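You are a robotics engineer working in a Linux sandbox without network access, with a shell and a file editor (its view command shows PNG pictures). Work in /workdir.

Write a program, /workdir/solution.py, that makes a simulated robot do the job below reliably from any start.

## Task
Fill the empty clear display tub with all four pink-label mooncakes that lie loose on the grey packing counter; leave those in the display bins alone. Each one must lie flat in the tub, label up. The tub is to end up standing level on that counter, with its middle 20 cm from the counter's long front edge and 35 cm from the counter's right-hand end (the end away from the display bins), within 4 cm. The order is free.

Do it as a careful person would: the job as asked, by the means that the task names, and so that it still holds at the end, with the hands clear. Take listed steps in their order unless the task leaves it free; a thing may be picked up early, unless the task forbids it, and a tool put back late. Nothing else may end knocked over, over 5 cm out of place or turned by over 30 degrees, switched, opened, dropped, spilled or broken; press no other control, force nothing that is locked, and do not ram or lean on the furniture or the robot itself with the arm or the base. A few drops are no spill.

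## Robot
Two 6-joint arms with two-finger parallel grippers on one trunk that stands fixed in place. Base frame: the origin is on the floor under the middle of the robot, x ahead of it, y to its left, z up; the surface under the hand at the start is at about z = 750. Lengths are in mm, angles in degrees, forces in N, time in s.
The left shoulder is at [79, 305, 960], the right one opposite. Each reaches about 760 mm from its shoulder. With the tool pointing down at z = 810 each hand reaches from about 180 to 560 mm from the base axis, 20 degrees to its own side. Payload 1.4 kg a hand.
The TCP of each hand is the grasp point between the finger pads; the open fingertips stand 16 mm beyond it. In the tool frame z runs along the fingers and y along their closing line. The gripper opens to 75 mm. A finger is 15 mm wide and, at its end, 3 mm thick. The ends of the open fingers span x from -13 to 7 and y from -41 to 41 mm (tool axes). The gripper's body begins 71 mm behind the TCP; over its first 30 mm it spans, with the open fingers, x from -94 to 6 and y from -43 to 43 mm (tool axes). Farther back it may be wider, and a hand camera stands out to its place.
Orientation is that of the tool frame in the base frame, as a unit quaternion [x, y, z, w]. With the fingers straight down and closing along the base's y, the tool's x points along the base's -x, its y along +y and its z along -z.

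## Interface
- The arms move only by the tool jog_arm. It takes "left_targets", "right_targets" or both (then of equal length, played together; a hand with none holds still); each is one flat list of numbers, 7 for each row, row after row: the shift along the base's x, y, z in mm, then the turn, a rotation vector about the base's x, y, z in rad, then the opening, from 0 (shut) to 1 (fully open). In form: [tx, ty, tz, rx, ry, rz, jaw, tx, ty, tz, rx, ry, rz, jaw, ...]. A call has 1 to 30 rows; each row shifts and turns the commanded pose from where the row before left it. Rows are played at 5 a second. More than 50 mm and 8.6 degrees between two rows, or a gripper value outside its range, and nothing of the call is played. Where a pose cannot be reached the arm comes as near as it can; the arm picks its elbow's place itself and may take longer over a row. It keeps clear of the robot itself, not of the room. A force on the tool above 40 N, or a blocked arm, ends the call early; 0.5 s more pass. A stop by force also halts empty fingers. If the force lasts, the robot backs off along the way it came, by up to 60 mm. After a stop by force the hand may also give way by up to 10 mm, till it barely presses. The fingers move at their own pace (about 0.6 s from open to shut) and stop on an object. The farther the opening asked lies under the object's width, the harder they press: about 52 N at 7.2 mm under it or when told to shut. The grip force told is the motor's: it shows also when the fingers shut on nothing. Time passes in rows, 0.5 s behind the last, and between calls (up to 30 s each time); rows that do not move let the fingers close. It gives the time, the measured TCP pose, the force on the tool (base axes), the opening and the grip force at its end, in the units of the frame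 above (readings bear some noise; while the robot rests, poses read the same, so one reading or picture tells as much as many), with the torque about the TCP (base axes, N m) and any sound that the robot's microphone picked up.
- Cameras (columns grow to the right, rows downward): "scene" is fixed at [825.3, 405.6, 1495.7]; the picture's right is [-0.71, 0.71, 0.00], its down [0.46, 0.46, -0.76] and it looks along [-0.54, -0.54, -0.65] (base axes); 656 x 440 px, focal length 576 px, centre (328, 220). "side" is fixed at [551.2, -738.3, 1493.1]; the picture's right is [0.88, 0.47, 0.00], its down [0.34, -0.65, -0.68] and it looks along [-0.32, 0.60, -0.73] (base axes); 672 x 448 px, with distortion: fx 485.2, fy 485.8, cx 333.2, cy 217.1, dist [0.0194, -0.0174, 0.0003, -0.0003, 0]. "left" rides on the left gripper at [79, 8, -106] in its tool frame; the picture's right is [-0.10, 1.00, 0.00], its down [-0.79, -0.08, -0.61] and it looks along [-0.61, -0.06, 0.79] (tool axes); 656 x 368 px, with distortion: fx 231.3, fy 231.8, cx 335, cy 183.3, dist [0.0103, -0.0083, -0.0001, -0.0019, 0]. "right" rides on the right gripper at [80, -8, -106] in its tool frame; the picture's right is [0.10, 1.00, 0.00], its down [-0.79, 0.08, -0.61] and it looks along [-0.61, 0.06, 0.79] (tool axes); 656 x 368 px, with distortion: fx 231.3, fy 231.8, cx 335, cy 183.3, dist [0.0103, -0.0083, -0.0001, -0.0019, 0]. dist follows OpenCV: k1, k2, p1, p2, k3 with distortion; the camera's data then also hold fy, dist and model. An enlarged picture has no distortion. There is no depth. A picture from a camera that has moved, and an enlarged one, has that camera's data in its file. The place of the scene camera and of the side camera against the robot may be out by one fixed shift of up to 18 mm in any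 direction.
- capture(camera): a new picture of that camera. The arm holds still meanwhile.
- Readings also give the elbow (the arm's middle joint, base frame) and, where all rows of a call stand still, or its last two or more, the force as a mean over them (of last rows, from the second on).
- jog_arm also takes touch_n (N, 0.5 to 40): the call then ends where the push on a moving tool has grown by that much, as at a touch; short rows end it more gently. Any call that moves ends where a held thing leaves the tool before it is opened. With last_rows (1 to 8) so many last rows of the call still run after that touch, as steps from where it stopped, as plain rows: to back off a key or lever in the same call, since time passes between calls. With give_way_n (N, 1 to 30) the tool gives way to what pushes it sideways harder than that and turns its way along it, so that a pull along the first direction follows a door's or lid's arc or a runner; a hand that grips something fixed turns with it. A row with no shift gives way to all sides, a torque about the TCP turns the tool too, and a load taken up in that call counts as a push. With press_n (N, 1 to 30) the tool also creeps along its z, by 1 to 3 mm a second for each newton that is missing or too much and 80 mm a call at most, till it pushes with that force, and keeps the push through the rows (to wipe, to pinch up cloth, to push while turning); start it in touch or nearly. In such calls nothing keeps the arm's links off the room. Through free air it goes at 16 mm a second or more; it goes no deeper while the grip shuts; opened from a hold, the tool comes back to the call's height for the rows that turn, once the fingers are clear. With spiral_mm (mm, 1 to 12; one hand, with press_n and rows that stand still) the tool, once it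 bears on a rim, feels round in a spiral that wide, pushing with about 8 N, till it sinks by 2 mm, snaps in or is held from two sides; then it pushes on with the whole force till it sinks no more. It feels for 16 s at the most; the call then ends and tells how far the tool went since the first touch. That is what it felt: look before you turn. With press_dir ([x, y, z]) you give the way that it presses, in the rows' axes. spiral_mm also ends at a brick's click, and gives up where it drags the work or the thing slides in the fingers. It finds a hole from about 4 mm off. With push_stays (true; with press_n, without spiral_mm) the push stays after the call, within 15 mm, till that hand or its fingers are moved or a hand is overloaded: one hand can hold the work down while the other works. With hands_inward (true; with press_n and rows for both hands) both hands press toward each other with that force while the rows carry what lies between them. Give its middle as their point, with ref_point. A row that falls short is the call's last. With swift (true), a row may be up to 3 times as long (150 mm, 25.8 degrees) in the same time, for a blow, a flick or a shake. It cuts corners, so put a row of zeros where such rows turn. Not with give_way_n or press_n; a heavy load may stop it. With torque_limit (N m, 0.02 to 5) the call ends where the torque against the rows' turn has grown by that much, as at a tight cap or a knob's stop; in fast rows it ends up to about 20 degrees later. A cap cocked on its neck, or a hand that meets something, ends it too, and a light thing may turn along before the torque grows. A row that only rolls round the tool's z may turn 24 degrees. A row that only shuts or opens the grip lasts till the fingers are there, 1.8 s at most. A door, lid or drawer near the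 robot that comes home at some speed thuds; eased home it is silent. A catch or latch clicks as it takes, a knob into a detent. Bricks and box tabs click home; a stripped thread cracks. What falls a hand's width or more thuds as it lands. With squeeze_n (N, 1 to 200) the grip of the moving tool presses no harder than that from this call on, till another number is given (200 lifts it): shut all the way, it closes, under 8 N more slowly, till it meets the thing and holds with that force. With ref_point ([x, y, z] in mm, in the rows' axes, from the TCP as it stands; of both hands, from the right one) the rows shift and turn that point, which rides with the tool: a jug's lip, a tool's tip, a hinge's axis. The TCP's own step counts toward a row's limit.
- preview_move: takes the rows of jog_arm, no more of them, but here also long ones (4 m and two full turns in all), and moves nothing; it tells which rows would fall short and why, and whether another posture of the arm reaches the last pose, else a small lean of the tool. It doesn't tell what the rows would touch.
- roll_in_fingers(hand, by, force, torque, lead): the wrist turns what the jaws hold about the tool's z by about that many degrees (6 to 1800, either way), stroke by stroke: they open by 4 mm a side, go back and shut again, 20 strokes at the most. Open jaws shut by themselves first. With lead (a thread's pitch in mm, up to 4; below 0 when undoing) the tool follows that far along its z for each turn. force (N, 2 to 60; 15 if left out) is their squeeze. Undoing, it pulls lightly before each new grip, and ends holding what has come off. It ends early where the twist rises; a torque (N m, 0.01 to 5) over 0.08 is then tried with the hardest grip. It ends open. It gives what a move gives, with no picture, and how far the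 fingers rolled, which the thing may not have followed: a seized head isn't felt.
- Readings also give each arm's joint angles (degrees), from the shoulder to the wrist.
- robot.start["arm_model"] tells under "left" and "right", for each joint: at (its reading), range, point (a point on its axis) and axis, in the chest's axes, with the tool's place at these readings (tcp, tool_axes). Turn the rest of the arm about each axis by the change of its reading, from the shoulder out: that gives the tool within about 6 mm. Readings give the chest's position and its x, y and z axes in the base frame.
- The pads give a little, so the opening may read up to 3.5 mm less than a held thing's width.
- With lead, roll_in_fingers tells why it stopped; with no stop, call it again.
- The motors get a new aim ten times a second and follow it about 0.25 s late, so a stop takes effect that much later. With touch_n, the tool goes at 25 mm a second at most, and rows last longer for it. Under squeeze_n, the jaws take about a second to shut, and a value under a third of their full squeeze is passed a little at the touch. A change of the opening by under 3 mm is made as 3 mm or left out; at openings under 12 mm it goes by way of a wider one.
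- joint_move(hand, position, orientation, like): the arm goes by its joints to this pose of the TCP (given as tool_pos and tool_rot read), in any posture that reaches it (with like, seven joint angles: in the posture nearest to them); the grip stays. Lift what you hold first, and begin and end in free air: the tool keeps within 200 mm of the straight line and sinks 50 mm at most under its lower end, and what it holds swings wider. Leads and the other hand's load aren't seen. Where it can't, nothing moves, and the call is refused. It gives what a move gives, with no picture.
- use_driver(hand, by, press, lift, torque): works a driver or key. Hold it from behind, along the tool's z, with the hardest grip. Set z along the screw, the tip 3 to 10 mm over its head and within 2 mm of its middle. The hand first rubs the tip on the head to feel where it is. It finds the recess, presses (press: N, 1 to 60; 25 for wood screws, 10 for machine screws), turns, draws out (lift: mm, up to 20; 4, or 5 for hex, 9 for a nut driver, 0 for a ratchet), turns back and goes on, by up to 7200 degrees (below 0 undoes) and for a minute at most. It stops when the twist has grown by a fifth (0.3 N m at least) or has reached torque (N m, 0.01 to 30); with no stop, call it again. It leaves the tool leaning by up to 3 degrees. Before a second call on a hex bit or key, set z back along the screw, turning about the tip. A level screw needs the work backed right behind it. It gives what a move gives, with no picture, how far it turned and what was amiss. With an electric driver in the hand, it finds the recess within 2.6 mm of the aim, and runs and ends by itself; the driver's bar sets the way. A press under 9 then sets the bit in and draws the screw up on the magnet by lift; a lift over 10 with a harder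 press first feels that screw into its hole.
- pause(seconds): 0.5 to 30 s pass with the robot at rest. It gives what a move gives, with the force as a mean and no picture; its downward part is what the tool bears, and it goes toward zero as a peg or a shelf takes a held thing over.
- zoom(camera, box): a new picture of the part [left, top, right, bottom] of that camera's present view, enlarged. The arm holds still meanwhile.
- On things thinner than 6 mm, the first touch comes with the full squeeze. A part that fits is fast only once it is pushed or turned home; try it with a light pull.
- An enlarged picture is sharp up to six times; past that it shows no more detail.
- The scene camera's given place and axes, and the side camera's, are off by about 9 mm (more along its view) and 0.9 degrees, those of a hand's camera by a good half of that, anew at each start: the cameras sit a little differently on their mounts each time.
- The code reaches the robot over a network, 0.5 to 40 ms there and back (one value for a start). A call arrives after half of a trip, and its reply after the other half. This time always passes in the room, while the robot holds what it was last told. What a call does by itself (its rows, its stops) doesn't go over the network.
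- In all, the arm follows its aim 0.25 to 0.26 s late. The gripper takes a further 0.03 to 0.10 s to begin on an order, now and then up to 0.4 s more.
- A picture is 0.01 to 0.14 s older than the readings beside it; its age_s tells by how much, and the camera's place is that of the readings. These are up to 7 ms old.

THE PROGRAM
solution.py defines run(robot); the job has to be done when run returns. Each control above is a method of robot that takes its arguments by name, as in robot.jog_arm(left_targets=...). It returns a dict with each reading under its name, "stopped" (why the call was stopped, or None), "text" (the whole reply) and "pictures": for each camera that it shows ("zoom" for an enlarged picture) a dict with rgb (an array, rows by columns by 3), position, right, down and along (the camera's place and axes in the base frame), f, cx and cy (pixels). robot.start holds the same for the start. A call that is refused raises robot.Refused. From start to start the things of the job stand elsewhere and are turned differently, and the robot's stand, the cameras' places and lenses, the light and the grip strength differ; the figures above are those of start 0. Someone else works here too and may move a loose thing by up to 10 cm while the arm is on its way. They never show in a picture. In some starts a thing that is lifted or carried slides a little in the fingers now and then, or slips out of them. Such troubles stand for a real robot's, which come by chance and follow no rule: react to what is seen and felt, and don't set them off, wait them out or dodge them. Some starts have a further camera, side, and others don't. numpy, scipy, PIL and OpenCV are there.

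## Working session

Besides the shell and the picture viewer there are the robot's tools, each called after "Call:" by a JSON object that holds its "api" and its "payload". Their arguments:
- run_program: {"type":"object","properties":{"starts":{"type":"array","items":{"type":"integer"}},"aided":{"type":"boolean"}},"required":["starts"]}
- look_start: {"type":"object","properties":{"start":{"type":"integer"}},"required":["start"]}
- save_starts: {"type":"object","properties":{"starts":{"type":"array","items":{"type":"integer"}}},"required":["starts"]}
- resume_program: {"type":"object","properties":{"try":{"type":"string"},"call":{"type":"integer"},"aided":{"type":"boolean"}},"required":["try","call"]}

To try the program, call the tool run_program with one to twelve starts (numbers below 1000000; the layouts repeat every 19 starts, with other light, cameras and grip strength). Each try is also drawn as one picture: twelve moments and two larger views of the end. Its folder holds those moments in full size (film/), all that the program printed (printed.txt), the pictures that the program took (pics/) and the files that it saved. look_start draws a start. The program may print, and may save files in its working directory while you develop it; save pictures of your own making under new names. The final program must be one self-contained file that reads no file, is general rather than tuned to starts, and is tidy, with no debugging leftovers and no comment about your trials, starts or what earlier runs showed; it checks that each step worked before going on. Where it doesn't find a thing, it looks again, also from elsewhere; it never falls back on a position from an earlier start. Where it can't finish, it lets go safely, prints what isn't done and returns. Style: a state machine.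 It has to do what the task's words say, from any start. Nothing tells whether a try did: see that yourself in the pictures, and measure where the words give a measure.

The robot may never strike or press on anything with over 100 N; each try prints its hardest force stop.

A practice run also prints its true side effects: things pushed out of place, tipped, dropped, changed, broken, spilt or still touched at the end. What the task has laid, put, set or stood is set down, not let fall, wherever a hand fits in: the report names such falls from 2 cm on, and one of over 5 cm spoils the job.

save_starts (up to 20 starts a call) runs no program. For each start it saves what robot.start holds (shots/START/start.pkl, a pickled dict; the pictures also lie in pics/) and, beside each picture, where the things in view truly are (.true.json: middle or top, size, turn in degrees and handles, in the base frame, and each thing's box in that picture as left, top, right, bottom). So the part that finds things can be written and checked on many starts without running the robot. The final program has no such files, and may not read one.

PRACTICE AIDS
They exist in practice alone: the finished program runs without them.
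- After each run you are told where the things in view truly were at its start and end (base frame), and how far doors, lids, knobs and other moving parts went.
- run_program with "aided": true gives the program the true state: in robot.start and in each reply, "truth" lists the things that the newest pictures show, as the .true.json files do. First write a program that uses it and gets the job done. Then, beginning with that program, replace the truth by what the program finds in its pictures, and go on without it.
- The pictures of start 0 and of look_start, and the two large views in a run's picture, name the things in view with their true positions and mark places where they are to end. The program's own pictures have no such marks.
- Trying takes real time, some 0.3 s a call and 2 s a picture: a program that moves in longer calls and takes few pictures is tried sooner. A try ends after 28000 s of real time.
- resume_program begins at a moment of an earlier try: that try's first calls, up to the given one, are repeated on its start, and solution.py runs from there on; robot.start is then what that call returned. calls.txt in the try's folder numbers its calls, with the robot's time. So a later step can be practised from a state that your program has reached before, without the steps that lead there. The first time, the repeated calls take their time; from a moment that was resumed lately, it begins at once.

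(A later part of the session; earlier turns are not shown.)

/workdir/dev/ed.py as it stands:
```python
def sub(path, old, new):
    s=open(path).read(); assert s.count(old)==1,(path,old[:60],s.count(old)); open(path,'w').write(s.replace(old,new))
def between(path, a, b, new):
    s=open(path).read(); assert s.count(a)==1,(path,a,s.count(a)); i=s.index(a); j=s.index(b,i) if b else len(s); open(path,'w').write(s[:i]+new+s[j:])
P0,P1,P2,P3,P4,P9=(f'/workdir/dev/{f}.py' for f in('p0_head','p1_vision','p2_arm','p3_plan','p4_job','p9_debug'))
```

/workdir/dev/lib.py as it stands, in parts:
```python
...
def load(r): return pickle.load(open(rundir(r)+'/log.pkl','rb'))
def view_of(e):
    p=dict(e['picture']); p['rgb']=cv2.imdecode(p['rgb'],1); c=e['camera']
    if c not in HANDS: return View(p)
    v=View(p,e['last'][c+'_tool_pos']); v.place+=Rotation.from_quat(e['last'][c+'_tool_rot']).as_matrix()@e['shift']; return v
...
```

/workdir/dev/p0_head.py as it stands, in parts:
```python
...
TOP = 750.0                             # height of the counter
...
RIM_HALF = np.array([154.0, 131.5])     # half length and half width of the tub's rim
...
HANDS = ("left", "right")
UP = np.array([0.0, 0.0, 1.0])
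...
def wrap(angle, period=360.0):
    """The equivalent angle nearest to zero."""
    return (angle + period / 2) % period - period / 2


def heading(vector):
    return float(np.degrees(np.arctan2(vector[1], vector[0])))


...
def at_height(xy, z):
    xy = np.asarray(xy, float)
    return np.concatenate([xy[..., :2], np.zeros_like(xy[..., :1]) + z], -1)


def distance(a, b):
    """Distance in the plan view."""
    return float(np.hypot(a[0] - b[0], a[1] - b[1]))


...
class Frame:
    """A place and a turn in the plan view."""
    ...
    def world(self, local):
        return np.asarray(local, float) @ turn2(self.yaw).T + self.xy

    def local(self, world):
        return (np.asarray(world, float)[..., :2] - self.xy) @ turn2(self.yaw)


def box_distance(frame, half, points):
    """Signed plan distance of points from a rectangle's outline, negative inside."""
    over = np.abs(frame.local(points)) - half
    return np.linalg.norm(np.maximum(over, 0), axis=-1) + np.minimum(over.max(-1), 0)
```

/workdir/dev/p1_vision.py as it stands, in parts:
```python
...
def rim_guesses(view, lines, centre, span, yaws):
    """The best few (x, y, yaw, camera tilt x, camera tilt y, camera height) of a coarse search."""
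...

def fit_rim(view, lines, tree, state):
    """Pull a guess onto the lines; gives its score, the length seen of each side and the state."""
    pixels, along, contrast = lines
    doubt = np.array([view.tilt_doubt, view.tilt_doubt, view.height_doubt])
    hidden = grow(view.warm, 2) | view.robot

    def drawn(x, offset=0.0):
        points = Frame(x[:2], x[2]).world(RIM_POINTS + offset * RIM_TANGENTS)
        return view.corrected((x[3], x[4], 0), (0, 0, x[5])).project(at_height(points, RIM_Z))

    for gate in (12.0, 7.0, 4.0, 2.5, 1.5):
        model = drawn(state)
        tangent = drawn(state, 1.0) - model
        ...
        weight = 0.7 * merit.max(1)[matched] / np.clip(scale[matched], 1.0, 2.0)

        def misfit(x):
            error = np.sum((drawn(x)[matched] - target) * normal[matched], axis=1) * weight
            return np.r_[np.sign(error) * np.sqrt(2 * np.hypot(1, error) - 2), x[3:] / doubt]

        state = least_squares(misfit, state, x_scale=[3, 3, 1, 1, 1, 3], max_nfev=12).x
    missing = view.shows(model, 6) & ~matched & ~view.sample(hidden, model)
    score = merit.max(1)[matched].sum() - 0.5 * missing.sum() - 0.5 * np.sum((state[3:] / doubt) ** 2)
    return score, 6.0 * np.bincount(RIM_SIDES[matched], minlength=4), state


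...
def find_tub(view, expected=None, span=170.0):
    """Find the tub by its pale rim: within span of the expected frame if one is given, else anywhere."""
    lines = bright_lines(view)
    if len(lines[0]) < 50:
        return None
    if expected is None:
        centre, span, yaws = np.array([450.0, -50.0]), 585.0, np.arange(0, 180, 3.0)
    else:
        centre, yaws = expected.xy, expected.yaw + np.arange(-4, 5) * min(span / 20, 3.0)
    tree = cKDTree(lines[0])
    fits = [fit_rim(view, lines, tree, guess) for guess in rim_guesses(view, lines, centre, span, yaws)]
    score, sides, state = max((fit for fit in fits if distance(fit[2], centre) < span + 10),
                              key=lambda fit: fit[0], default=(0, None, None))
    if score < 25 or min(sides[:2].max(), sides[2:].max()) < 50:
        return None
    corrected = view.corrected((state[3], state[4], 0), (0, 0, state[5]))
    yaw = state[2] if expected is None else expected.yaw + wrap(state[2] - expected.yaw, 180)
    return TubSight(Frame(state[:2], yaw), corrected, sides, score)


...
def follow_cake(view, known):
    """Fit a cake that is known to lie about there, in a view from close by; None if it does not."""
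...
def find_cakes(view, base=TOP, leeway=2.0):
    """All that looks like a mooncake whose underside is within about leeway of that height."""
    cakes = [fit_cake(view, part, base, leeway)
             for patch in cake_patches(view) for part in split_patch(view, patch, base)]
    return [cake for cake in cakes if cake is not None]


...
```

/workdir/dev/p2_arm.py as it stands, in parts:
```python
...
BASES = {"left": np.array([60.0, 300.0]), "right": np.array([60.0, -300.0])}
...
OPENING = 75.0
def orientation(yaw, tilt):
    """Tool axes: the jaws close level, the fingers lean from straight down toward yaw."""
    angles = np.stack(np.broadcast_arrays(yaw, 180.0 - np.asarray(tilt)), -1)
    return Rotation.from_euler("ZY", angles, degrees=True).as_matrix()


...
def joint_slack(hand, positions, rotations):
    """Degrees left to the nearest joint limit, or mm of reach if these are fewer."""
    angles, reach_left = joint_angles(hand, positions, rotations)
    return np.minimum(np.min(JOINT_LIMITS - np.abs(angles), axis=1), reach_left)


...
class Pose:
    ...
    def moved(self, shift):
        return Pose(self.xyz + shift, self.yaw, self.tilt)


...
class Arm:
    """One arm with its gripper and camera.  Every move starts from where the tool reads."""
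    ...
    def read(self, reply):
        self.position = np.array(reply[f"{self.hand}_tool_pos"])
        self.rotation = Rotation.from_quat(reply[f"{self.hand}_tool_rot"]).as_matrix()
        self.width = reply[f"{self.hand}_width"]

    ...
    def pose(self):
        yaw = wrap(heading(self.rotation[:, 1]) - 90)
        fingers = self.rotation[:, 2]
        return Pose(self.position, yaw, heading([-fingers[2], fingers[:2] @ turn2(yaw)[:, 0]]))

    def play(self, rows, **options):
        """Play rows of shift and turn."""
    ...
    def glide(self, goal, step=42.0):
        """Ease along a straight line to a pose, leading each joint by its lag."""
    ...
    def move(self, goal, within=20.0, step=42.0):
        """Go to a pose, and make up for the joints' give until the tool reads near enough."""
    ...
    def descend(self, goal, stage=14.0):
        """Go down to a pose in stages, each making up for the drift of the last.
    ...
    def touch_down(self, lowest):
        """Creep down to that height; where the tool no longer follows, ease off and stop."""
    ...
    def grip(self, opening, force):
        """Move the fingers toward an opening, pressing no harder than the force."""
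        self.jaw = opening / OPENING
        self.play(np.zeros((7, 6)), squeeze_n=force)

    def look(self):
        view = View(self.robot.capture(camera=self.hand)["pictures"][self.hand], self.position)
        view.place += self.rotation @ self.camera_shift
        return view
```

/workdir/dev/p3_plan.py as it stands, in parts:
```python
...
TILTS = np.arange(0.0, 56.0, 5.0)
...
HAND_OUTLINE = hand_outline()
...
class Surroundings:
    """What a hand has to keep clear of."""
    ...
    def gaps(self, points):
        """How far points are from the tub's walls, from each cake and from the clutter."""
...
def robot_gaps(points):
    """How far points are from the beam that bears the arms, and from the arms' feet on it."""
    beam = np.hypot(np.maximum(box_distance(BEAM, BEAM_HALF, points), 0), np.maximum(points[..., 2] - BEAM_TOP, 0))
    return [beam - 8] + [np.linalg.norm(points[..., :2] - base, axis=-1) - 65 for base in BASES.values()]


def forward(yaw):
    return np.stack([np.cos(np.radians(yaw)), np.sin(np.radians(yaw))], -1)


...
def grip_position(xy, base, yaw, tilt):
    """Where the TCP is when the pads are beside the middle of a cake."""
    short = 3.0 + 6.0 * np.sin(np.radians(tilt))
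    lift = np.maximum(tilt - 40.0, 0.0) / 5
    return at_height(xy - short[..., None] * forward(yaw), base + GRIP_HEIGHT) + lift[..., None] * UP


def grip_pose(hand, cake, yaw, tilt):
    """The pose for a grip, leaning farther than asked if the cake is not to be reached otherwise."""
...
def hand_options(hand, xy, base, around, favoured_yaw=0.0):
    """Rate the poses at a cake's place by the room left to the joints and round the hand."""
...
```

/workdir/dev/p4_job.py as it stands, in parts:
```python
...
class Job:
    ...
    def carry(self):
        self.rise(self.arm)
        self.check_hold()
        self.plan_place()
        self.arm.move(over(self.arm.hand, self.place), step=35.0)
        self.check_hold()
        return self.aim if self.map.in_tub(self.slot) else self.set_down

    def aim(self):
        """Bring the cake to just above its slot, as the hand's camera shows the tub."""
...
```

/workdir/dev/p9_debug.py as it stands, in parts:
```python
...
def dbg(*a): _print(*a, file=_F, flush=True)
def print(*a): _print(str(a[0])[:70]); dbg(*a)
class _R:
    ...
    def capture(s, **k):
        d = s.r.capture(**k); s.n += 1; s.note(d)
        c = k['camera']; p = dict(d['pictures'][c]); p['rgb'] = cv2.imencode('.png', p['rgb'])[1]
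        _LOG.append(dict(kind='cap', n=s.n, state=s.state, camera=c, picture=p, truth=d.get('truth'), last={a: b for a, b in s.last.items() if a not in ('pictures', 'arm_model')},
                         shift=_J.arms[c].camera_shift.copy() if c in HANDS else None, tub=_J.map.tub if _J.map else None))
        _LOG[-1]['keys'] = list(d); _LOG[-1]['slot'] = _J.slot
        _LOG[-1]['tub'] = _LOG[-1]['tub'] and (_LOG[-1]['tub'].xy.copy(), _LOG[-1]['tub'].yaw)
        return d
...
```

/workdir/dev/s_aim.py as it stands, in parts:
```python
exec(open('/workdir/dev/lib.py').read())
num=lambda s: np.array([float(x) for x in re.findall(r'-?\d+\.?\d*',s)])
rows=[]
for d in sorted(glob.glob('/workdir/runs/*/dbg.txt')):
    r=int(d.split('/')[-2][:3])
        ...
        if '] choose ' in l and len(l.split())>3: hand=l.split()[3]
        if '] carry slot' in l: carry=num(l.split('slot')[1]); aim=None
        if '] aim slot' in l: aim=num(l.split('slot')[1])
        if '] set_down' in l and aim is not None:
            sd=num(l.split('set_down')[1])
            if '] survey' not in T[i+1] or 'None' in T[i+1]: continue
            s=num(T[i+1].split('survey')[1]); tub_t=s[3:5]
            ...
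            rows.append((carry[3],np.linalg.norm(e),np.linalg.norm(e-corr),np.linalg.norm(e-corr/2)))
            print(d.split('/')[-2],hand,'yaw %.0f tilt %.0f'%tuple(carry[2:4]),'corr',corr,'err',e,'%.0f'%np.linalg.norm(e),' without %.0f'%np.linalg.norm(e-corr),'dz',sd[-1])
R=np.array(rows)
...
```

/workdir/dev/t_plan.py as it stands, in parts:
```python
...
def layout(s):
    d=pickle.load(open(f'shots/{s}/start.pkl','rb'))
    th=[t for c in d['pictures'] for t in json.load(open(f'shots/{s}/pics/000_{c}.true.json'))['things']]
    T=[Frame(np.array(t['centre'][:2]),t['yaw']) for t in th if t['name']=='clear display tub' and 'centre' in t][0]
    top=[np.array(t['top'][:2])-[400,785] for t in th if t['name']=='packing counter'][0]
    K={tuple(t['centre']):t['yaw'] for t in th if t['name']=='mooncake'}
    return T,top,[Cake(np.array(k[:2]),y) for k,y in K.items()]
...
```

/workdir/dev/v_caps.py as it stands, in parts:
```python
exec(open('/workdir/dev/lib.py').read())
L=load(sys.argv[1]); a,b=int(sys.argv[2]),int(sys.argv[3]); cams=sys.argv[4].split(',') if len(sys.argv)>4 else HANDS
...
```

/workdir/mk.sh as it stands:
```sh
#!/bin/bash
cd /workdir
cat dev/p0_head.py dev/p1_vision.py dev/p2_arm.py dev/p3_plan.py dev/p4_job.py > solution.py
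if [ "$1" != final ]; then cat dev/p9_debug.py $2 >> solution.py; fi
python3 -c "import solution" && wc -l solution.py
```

View /workdir/tmp/a.png

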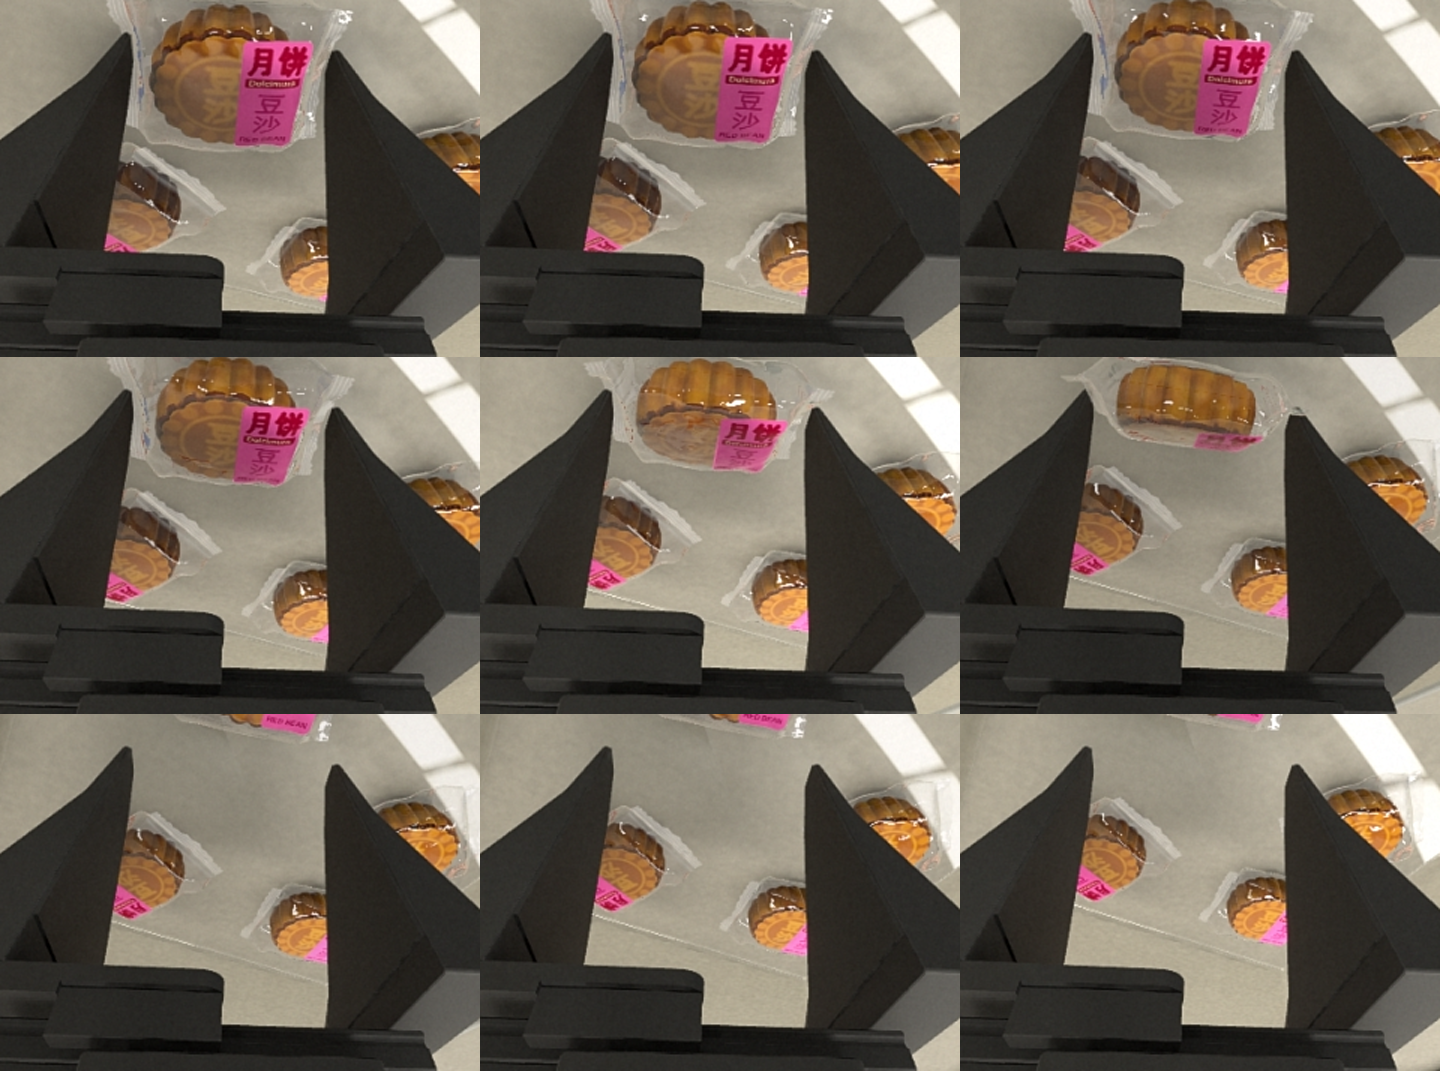

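```bash
cd /workdir && cat > dev/t_askew.py <<'EOF'
import sys
sys.argv=[sys.argv[0]]; __name__='x'
exec(open('dev/t_plan.py').read())
for s in range(19):
    T,top,cakes=layout(s)
    g=np.dstack(np.meshgrid(np.arange(310,671,10),np.arange(1015,1336,10))).reshape(-1,2)
    A=Surroundings(T,[],[],top+g)
    for c in cakes:
        o=''; best0=1e9
        for a,b in((0,7),(8,19),(20,31),(70,90)):
            best=(1e9,)
            for h in HANDS:
                op=hand_options(h,c.xy,c.base,A,c.yaw); k=np.abs(wrap(op.yaws-c.yaw,180)); C=op.costs+1e5*((k<a-.5)|(k>b+.5))
                i,j=np.unravel_index(C.argmin(),C.shape); best=min(best,(C[i,j],h,i,j,op.yaws[j]))
            cost,h,i,j,yaw=best; t=TILTS[i]; p=grip_position(c.xy,c.base,yaw,t); R=orientation(yaw,t)
            gp=[x.min() for x in A.gaps(p+HAND_OUTLINE@R.T)]; rg=min(x.min() for x in robot_gaps(p+HAND_OUTLINE@R.T))
            o+=f' | {cost:4.0f} {h[0]} sw{wrap(yaw-heading(c.xy-BASES[h])):4.0f} t{t:2.0f} tub{min(gp[0],99):3.0f} cl{min(gp[1],99):3.0f} s{joint_slack(h,p[None],R[None])[0]:4.0f}'
            if a==0: best0=cost
        if best0>5: print(f'{s:2d}',c.xy,'r%3.0f'%min(distance(c.xy,b) for b in BASES.values()),'wall%4.0f'%box_distance(T,RIM_HALF,c.xy),o)
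EOF
python3 dev/t_askew.py
```

```text
 0 [410. -21.] r448 wall  66  |    7 l sw  37 t50 tub 10 cl 99 s  48 |    3 l sw  25 t50 tub 17 cl 99 s  43 |    2 l sw  13 t50 tub 23 cl 99 s  40 |    0 r sw  39 t 5 tub 27 cl 99 s  40
 2 [736. 137.] r695 wall 250  |   28 l sw -25 t55 tub 99 cl 99 s  -1 |    8 l sw -13 t55 tub 99 cl 99 s  11 |    7 l sw  -1 t55 tub 99 cl 99 s  16 | 1132 l sw  41 t55 tub 71 cl 99 s -27
 4 [566. 203.] r515 wall 171  |   36 l sw -64 t 5 tub 62 cl  7 s   5 |    1 l sw -46 t35 tub 99 cl 25 s  61 |    0 l sw -34 t15 tub 71 cl 34 s  34 |    0 l sw   8 t15 tub 99 cl 44 s  38
 5 [579. 237.] r523 wall 212  |   14 l sw -64 t10 tub 99 cl  9 s   8 |    2 l sw -46 t40 tub 99 cl 23 s  57 |    0 l sw -34 t20 tub 99 cl 43 s  44 |    0 l sw   8 t20 tub 99 cl 60 s  52
 6 [368.  17.] r418 wall  65  |   60 r sw -56 t50 tub  4 cl 99 s  41 |    6 r sw -68 t50 tub 12 cl 99 s  39 |    5 l sw   9 t50 tub 18 cl 99 s  25 |    0 r sw  22 t 5 tub 27 cl 99 s  41
 6 [684.  83.] r661 wall 162  | 1101 l sw  51 t55 tub 17 cl 99 s -19 |    9 l sw  39 t55 tub 47 cl 99 s  10 |    4 l sw  27 t50 tub 70 cl 99 s  17 |    2 l sw -15 t50 tub 98 cl 99 s  29
 8 [659. 255.] r601 wall 170  |   61 l sw -55 t50 tub 99 cl  4 s  20 |    1 l sw -43 t45 tub 99 cl 31 s  36 |    1 l sw -31 t40 tub 99 cl 64 s  40 |    1 l sw  11 t35 tub 87 cl 88 s  36
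 9 [700.  66.] r681 wall 219  |   64 l sw  39 t55 tub 43 cl 99 s -10 |    8 l sw  27 t55 tub 43 cl 99 s  11 |    5 l sw  15 t55 tub 67 cl 99 s  24 |    8 l sw -27 t55 tub 99 cl 99 s  11
10 [608. 248.] r550 wall 156  |   69 l sw -40 t30 tub 85 cl  3 s  47 |   81 l sw -16 t25 tub 79 cl  2 s  44 |   62 l sw  -4 t40 tub 72 cl  4 s  69 |    3 l sw  68 t50 tub 29 cl 23 s  26
11 [636. 230.] r580 wall  65  |   16 l sw  -0 t25 tub  8 cl 64 s  17 |    8 l sw  -6 t25 tub 10 cl 61 s  17 |    4 l sw  36 t30 tub 16 cl 49 s  21 |  124 l sw -66 t50 tub  8 cl  1 s   6
12 [ 421. -409.] r377 wall  68  |   64 r sw  23 t50 tub  4 cl 99 s  18 |    7 r sw  35 t45 tub 10 cl 99 s  26 |    4 r sw  47 t50 tub 18 cl 99 s  30 |    0 r sw -55 t 0 tub 40 cl 99 s  47
16 [689. 186.] r639 wall 153  | 1436 l sw -81 t30 tub 82 cl 21 s -99 | 1306 l sw -69 t40 tub 89 cl  9 s -69 | 1111 l sw -57 t55 tub 89 cl  7 s -14 |    1 l sw  -3 t45 tub 58 cl 99 s  39
```

```bash
cd /workdir && head -1 runs/013_start12/dbg.txt; cat > dev/x_lib.py <<'EOF'


def x_truth(robot, cam, xy):
    d = robot.capture(camera=cam)
    t = [t for t in d['truth'] if t['name'] == 'mooncake']
    c = min(t, key=lambda t: distance(t['centre'], xy))
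    if 'corners' in c:
        k = np.array(c['corners']); e = [k[1] - k[0] + k[2] - k[3], k[2] - k[1] + k[3] - k[0]]
        e.sort(key=np.linalg.norm); n = np.cross(*e); n /= np.linalg.norm(n)
        return np.array(c['centre']), heading(e[1]), np.degrees(np.arccos(abs(n[2])))
    return np.array(c['centre']), c['yaw'], c['tilt']

def x_see(arm, xy):
    return min(find_cakes(arm.look(), TOP, 4.0), key=lambda c: distance(c.xy, xy))

def x_pick(arm, xy, yaw0, tilt, askew):
    arm.grip(OPENING, 4.0)
    arm.move(Pose(at_height(xy - 0.8 * tilt * forward(yaw0), 860), yaw0, tilt), within=8)
    cake = x_see(arm, xy)
    yaw = yaw0 + wrap(cake.yaw + askew - yaw0, 180)
    way = 36.0 * at_height(-np.tan(np.radians(min(tilt, 35.0))) * forward(yaw), 1.0)
    pick = grip_pose(arm.hand, cake, yaw, tilt)
    arm.move(pick.moved(way), within=4, step=25.0)
    cake = follow_cake(arm.look(), cake)
    pick = grip_pose(arm.hand, cake, yaw, tilt)
    arm.move(pick.moved(way * 26 / way[2]), within=3.5, step=14.0)
    arm.descend(pick.moved(way * 2 / way[2]), 12.0)
    arm.glide(pick, 14.0)
    arm.grip(0.0, 4.0)
    return pick
EOF
cat > dev/x_rel.py <<'EOF'


def run(robot):
    arm = Arm(robot, 'right'); arm.camera_shift = np.array(SHIFT); arm.jaw = 0.0
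    home = np.array([390.0, -500.0]); yaw0 = -40.0
    arm.move(arm.pose.moved(20 * UP), step=20.0)
    for n, (name, tilt) in enumerate([('back', 0), ('fwd', 0), ('upfwd', 0), ('roll', 0), ('swift', 0), ('up', 0), ('up', 35), ('up', 35), ('back', 35), ('upback', 35), ('upback', 0)]):
        if n:
            x_pick(arm, c[:2], yaw0, tilt, 90)
            arm.move(arm.pose.moved(20 * UP), step=20.0)
        w = arm.width
        arm.move(Pose(at_height(home, 795), yaw0, tilt), within=5)
        arm.touch_down(750)
        arm.grip(OPENING, 4.0)
        c0, y0, t0 = x_truth(robot, 'right', home)
        f = at_height(forward(yaw0), 0.0); p0 = arm.pose; o = ''
        if name == 'swift':
            arm.play([(0, 0, 45, 0, 0, 0), (0,) * 6], swift=True)
        elif name == 'roll':
            for i in range(4):
                arm.play([(0, 0, 2.4, *(f * np.radians(3.5)))] * 2)
                c, y, t = x_truth(robot, 'right', home); o += f' ({(c - c0) @ f:.0f},{c[2] - c0[2]:.0f},t{t:.0f})'
        else:
            d = dict(back=-f + 0.1 * UP, fwd=f + 0.1 * UP, upfwd=(f + UP) * 0.8, upback=(UP - f) * 0.8, up=UP)[name]
            for i in range(1, 6):
                arm.glide(p0.moved(9 * i * d), 14.0)
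                c, y, t = x_truth(robot, 'right', home); o += f' ({(c - c0) @ f:.0f},{c[2] - c0[2]:.0f},t{t:.0f})'
        arm.move(Pose(arm.position + 40 * UP, yaw0, tilt), step=20.0)
        c, y, t = x_truth(robot, 'right', home)
        dbg(name, tilt, 'w', w, 'z', p0.xyz[2], o, 'end', c - c0, f't{t:.0f}')
EOF
python3 - <<'EOF'
import re
s=open('/workdir/runs/013_start12/dbg.txt').readline()
v=re.findall(r'array\((\[.*?\])\)',s)[1]
open('/workdir/dev/x_rel.py','a').write(f'SHIFT = {v}\n')
EOF
./mk.sh dev "dev/x_lib.py dev/x_rel.py"
```

```text
[4 6s] prepare [array([-9. , -2.6,  8.7]), array([-5.9,  0.1, 12.8])]
1575 solution.py
```

Call:
{"api": "resume_program", "payload": {"try": "013_start12", "call": 143, "aided": true}}

```text
start 12: the program crashed; ended at 296 s after 127 calls; force stops 0; side effects: none; picture: runs/015_start12/film.png
truly, at the start (base frame, mm): mooncake middle [313.0, 162.0, 762.0], turned 58.0 degrees; clear display tub top [376.0, -188.0, 754.0], turned -88.0 degrees; mooncake middle [483.0, 34.0, 762.0], turned -88.0 degrees; mooncake middle [421.0, -409.0, 762.0], turned 0.0 degrees; mooncake middle [636.0, 181.0, 762.0], turned 161.0 degrees; clear display tub middle [376.0, -188.0, 787.0], turned -88.0 degrees; packing counter top [630.0, 135.0, 750.0], turned -90.0 degrees
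truly, at the end (base frame, mm): mooncake middle [431.0, -249.0, 766.0]; clear display tub top [376.0, -188.0, 754.0], turned -88.0 degrees; mooncake middle [331.0, -126.0, 766.0]; mooncake middle [392.0, -501.0, 762.0]; mooncake middle [421.0, -124.0, 766.0]; clear display tub middle [376.0, -188.0, 787.0], turned -88.0 degrees; packing counter top [630.0, 135.0, 750.0], turned -90.0 degrees; crushed cake pack middle [700.0, -580.0, 757.0], turned -50.0 degrees; box lid middle [730.0, -420.0, 792.0], turned -86.0 degrees; gift box middle [730.0, -420.0, 771.0], turned -86.0 degrees; shop scale tare button middle [577.0, 465.0, 814.0], slid to -0.0 (shut 0.0, open 2.0)
truly, parts that move: shop scale tare button slides from 0 (shut) to 2 (open) mm: -0 at the start, -0 to -0 on the way, -0 at the end; green print button slides from 0 (shut) to 3 (open) mm: -0 at the start, -0 to -0 on the way, -0 at the end; printer power switch turns from -10 (shut) to 10 (open) degrees: 10 at the start, 10 to 10 on the way, 10 at the end; printer cover turns from 0 (shut) to 105 (open) degrees: -0 at the start, -0 to -0 on the way, -0 at the end
Traceback (most recent call last):
  File "solution.py", line 1572, in run
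    arm.move(Pose(arm.position + 40 * UP, yaw0, tilt), step=20.0)
    ~~~~~~~~^^^^^^^^^^^^^^^^^^^^^^^^^^^^^^^^^^^^^^^^^^^^^^^^^^^^^
  File "solution.py", line 713, in move
    self.glide(goal, step)
    ~~~~~~~~~~^^^^^^^^^^^^
  File "solution.py", line 708, in glide
    self.play(np.c_[np.diff(positions, axis=0), turns.as_rotvec()])
    ~~~~~~~~~^^^^^^^^^^^^^^^^^^^^^^^^^^^^^^^^^^^^^^^^^^^^^^^^^^^^^^
  File "solution.py", line 686, in play
    reply = self.robot.jog_arm(**{f"{self.hand}_targets": targets}, **options)
Refused: row 1 steps farther than a row can; nothing moved
```

```bash
cd /workdir; cat runs/015_start12/dbg.txt | cut -c1-260
```

```text
back 0 w 63.5 z 773.4  (-3,1,t2) (-17,1,t2) (-28,1,t2) (-36,1,t2) (-46,1,t2) end [-38.  28.   1.] t3
fwd 0 w 64.3 z 767.5  (0,0,t2) (6,0,t2) (23,0,t2) (43,0,t2) (48,0,t2) end [ 34. -29.   1.] t0
upfwd 0 w 60.3 z 788.9  (0,0,t0) (0,0,t0) (0,0,t0) (0,0,t0) (0,0,t0) end [0. 0. 0.] t0
```

```bash
cd /workdir && python3 - <<'EOF'
p='/workdir/dev/x_rel.py'; s=open(p).read()
s=s.replace("[('back', 0), ('fwd', 0), ('upfwd', 0), ('roll', 0), ('swift', 0), ('up', 0), ('up', 35), ('up', 35), ('back', 35), ('upback', 35), ('upback', 0)]","[('upfwd', 0), ('roll', 0), ('swift', 0), ('up', 0), ('up', 35), ('up', 35), ('upback', 35), ('upback', 0),('roll',0),('up',0),('upfwd',0),('swift',0),('up',45),('upfwd',35)]")
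s=s.replace("arm.move(Pose(at_height(home, 795), yaw0, tilt), within=5)\n","arm.move(Pose(at_height(home, 810), yaw0, tilt), within=5)\n        arm.descend(Pose(at_height(home, 783), yaw0, tilt))\n")
s=s.replace("        else:\n            d = dict","            arm.play([(0, 0, 12, 0, 0, 0)] * 4); arm.play([(0, 0, 0, *(f * np.radians(-7)))] * 4)\n        else:\n            d = dict")
open(p,'w').write(s)
EOF
./mk.sh dev "dev/x_lib.py dev/x_rel.py"
```

```text
1577 solution.py
```

Call:
{"api": "resume_program", "payload": {"try": "013_start12", "call": 143, "aided": true}}

```text
start 12: the program ran to its end; ended at 609 s after 471 calls; force stops 0; side effects: mooncake is still touched; picture: runs/016_start12/film.png
truly, at the start (base frame, mm): mooncake middle [313.0, 162.0, 762.0], turned 58.0 degrees; clear display tub top [376.0, -188.0, 754.0], turned -88.0 degrees; mooncake middle [483.0, 34.0, 762.0], turned -88.0 degrees; mooncake middle [421.0, -409.0, 762.0], turned 0.0 degrees; mooncake middle [636.0, 181.0, 762.0], turned 161.0 degrees; clear display tub middle [376.0, -188.0, 787.0], turned -88.0 degrees; packing counter top [630.0, 135.0, 750.0], turned -90.0 degrees
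truly, at the end (base frame, mm): mooncake middle [431.0, -249.0, 766.0]; clear display tub top [376.0, -188.0, 754.0], turned -88.0 degrees; mooncake middle [331.0, -126.0, 766.0]; mooncake middle [430.0, -529.0, 835.0]; mooncake middle [421.0, -124.0, 766.0]; clear display tub middle [376.0, -188.0, 787.0], turned -88.0 degrees; packing counter top [630.0, 135.0, 750.0], turned -90.0 degrees; crushed cake pack middle [700.0, -580.0, 757.0], turned -50.0 degrees; box lid middle [730.0, -420.0, 792.0], turned -86.0 degrees; gift box middle [730.0, -420.0, 771.0], turned -86.0 degrees; shop scale tare button middle [577.0, 465.0, 814.0], slid to -0.0 (shut 0.0, open 2.0)
truly, parts that move: right counter cupboard door turns from 0 (shut) to 108 (open) degrees: 0 at the start, 0 to 0 on the way, 0 at the end; shop scale tare button slides from 0 (shut) to 2 (open) mm: -0 at the start, -0 to -0 on the way, -0 at the end
```

```bash
cd /workdir && cat runs/016_start12/dbg.txt | cut -c1-260
```

```text
upfwd 0 w 63.5 z 767.7  (1,1,t2) (12,2,t0) (12,2,t0) (12,2,t0) (12,2,t0) end [10. -7.  2.] t0
roll 0 w 63.2 z 768.9  (-1,2,t7) (-1,5,t12) (-5,4,t11) (-7,3,t7) end [ 1. 13.  1.] t0
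swift 0 w 61.7 z 768.7  end [-2.  1.  2.] t0
up 0 w 61.4 z 772.8  (0,1,t0) (0,1,t0) (0,1,t0) (0,1,t0) (0,1,t0) end [0. 0. 1.] t0
up 35 w 56.0 z 772.4  (0,0,t1) (1,3,t8) (2,0,t1) (2,0,t1) (2,0,t1) end [-1. -4.  0.] t1
up 35 w 57.8 z 771.8  (1,-1,t1) (1,-1,t1) (1,-1,t1) (1,-1,t1) (1,-1,t1) end [ 1.  0. -1.] t1
upback 35 w 56.3 z 772.2  (-3,-1,t1) (-7,2,t8) (-8,5,t14) (-15,8,t18) (-18,-1,t1) end [-19.   5.  -1.] t1
upback 0 w 57.6 z 773.3  (-1,1,t1) (-1,1,t1) (-1,1,t1) (-1,1,t1) (-1,1,t1) end [-1.  1.  1.] t1
roll 0 w 57.1 z 772.7  (0,1,t6) (1,4,t11) (2,2,t5) (3,0,t2) end [8. 5. 1.] t1
up 0 w 59.2 z 769.2  (-1,0,t1) (-1,0,t1) (-1,0,t1) (-1,0,t1) (-1,0,t1) end [0. 1. 0.] t1
upfwd 0 w 61.4 z 770.5  (2,1,t3) (7,4,t8) (9,7,t14) (13,10,t19) (16,13,t24) end [  9. -26.   1.] t1
swift 0 w 61.4 z 773.1  end [-1.  0.  1.] t1
up 45 w 54.7 z 775.5  (-1,0,t1) (-1,0,t1) (-1,0,t1) (-1,0,t1) (-1,0,t1) end [-1.  0.  0.] t1
upfwd 35 w 60.5 z 771.9  (3,-1,t7) (17,8,t13) (22,16,t13) (31,24,t13) (38,31,t14) end [ 31. -23.  71.] t11
```

```bash
cd /workdir && cp -r dev bak/dev_ctx4 && python3 - <<'EOF'
exec(open('/workdir/dev/ed.py').read())
sub(P1,'''def fit_rim(view, lines, tree, state):
    """Pull a guess onto the lines; gives its score, the length seen of each side and the state."""
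    pixels, along, contrast = lines
    doubt = np.array([view.tilt_doubt, view.tilt_doubt, view.height_doubt])
''','''def fit_rim(view, lines, tree, state, centre, leeway):
    """Pull a guess onto the lines; gives its score, the length seen of each side and the state.

    What the picture leaves open is settled by the tub being within about leeway of the centre.
    """
    pixels, along, contrast = lines
    likely = np.r_[centre, state[2], 0.0, 0.0, 0.0]
    doubt = np.array([leeway, leeway, np.inf, view.tilt_doubt, view.tilt_doubt, view.height_doubt])
''')
sub(P1,"x[3:] / doubt]","(x - likely) / doubt]")
sub(P1,"np.sum((state[3:] / doubt) ** 2)","np.sum(((state - likely) / doubt) ** 2)")
sub(P1,"fits = [fit_rim(view, lines, tree, guess) for guess in rim_guesses(view, lines, centre, span, yaws)]","fits = [fit_rim(view, lines, tree, guess, centre, span * LEE)\n            for guess in rim_guesses(view, lines, centre, span, yaws)]")
EOF
cat > dev/s_aim2.py <<'EOF'
exec(open('/workdir/dev/lib.py').read())
num=lambda s: np.array([float(x) for x in re.findall(r'-?\d+\.?\d*',s)])
rows=[]
for d in sorted(glob.glob('/workdir/runs/*/dbg.txt')):
    r=int(d.split('/')[-2][:3])
    if r not in map(int,sys.argv[1:]): continue
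    L=pickle.load(open(d.replace('dbg.txt','log.pkl'),'rb'))
    T=open(d).read().split('\n'); carry=aim=None; hand=''
    for i,l in enumerate(T):
        if '] carry slot' in l: carry=num(l.split('slot')[1]); aim=None; n0=int(l[1:].split()[0])
        if '] aim slot' in l: aim=num(l.split('slot')[1])
        if '] set_down' in l and aim is not None:
            sd=num(l.split('set_down')[1])
            if '] survey' not in T[i+1] or 'None' in T[i+1]: continue
            s=num(T[i+1].split('survey')[1]); tub_t=s[3:5]
            cs=[num(m)[:2]-num(m)[-2:] for m in T[i+2:i+6] if 'err' in m]
            want=carry[:2]-carry[5:7]
            got=min((c-tub_t for c in cs),key=lambda c:np.linalg.norm(c-want))
            corr=aim[:2]-carry[:2]; ideal=corr-(got-want)
            if carry[4]>60: continue
            e=[e for e in L if e['kind']=='cap' and e['n']>n0 and e['camera'] in HANDS][0]; v=view_of(e); old=Frame(*e['tub']); o=[]
            for LEE in (10,.4,.25,.15,.1):
                s=find_tub(v,old,30.); c=np.zeros(2) if s is None else s.tub.world(old.local(carry[:2]))-carry[:2]
                o.append(np.linalg.norm(c-ideal))
                if LEE==.25: sides=s and s.sides; sc=s and s.score
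            rows.append([carry[3],np.linalg.norm(ideal)]+o)
            print(d.split('/')[-2],e['n'],'tilt %.0f'%carry[3],'ideal',ideal,np.array(o),sides,sc and round(sc))
R=np.array(rows)
for a,b in((0,12),(13,27),(28,60)):
    k=(R[:,0]>=a)&(R[:,0]<=b); print(a,b,k.sum(),R[k,1:].mean(0),R[k,1:].max(0))
EOF
python3 dev/s_aim2.py 13
```

```text
013_start11 30 tilt 5 ideal [-4.  -1.7] [3.5 3.5 3.5 3.5 3.5] [246. 150. 210. 120.] 118
013_start11 72 tilt 5 ideal [-5.7 13.9] [2.9 2.8 2.8 2.7 2.5] [294. 192.  84. 246.] 122
013_start11 113 tilt 30 ideal [-1.9 -4.3] [14.1  1.6  2.   3.1  3.6] [  0. 186.  54. 186.] 55
013_start11 151 tilt 30 ideal [-5.2 -3.4] [23.5 13.1  9.7  7.7  6.9] [  0. 216. 156.   0.] 60
013_start12 29 tilt 25 ideal [-6.3  0.4] [5.3 5.5 5.8 6.6 7.6] [  0. 192.  12. 156.] 57
013_start12 73 tilt 35 ideal [-10.1  -8.2] [1.3 1.2 1.  1.1 2. ] [264. 204.  60. 168.] 97
013_start12 111 tilt 15 ideal [-12.  -12.1] [5.  5.  5.  5.1 5.2] [276. 210. 234.  96.] 126
013_start13 28 tilt 5 ideal [-9.8 12.6] [8.1 8.2 8.2 8.4 8.7] [246. 222. 210. 126.] 124
013_start13 69 tilt 20 ideal [-0.8  9.4] [4.  4.2 4.3 4.7 5.3] [  0. 192. 150. 120.] 69
013_start13 113 tilt 35 ideal [1.1 6.2] [18.8  9.6  6.7  5.7  5.8] [  0. 216.   0. 204.] 61
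013_start13 154 tilt 0 ideal [-6.3 -2.3] [4.4 4.4 4.4 4.4 4.5] [270. 168. 150. 240.] 131
013_start2 28 tilt 0 ideal [-2.9 -0.5] [2.3 2.3 2.3 2.3 2.3] [246. 216. 108. 204.] 122
013_start2 70 tilt 20 ideal [ 1.9 -1.5] [1.7 1.8 1.9 2.  2.4] [  0. 168. 150. 120.] 68
013_start2 112 tilt 5 ideal [-2.6  0.1] [2.6 2.6 2.6 2.5 2.5] [264. 216. 222. 108.] 132
013_start2 153 tilt 40 ideal [ 0.9 -4.4] [6.6 3.6 4.3 4.8 5. ] [  0. 246.   0. 216.] 75
013_start5 119 tilt 45 ideal [-8.4 -6.7] [24.7 17.4 12.   9.8  9.3] [  0. 228. 186.   0.] 59
013_start5 173 tilt 30 ideal [-6.3 -6.9] [2.9 2.9 2.9 3.  3.2] [282. 204. 174. 240.] 144
013_start5 210 tilt 0 ideal [-4.2  2. ] [2.  2.  2.  2.  2.1] [180. 228. 102. 204.] 106
013_start5 254 tilt 10 ideal [-11.3 -13.5] [4.5 4.6 4.6 4.9 5.3] [294. 138.  72. 246.] 120
013_start9 31 tilt 10 ideal [ 1.7 11.5] [3.7 3.7 3.7 3.5 3.3] [264. 216. 216. 126.] 132
013_start9 72 tilt 30 ideal [-5.4 -3.5] [3.1 1.6 3.2 4.8 5.5] [  0. 228. 180.   0.] 64
013_start9 113 tilt 0 ideal [-6.8  0.3] [5.  5.  5.  5.  5.1] [234. 216. 114. 204.] 125
013_start9 159 tilt 45 ideal [-5.9 11. ] [13.8  3.4  7.6 10.6 11.6] [  0. 186.   0. 222.] 64
0 12 10 [8.8 3.9 3.9 3.9 3.9 4. ] [17.6  8.1  8.2  8.2  8.4  8.7]
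13 27 4 [8.8 4.  4.1 4.3 4.6 5.1] [17.   5.3  5.5  5.8  6.6  7.6]
28 60 9 [ 8.2 12.1  6.   5.5  5.6  5.9] [13.  24.7 17.4 12.  10.6 11.6]
```

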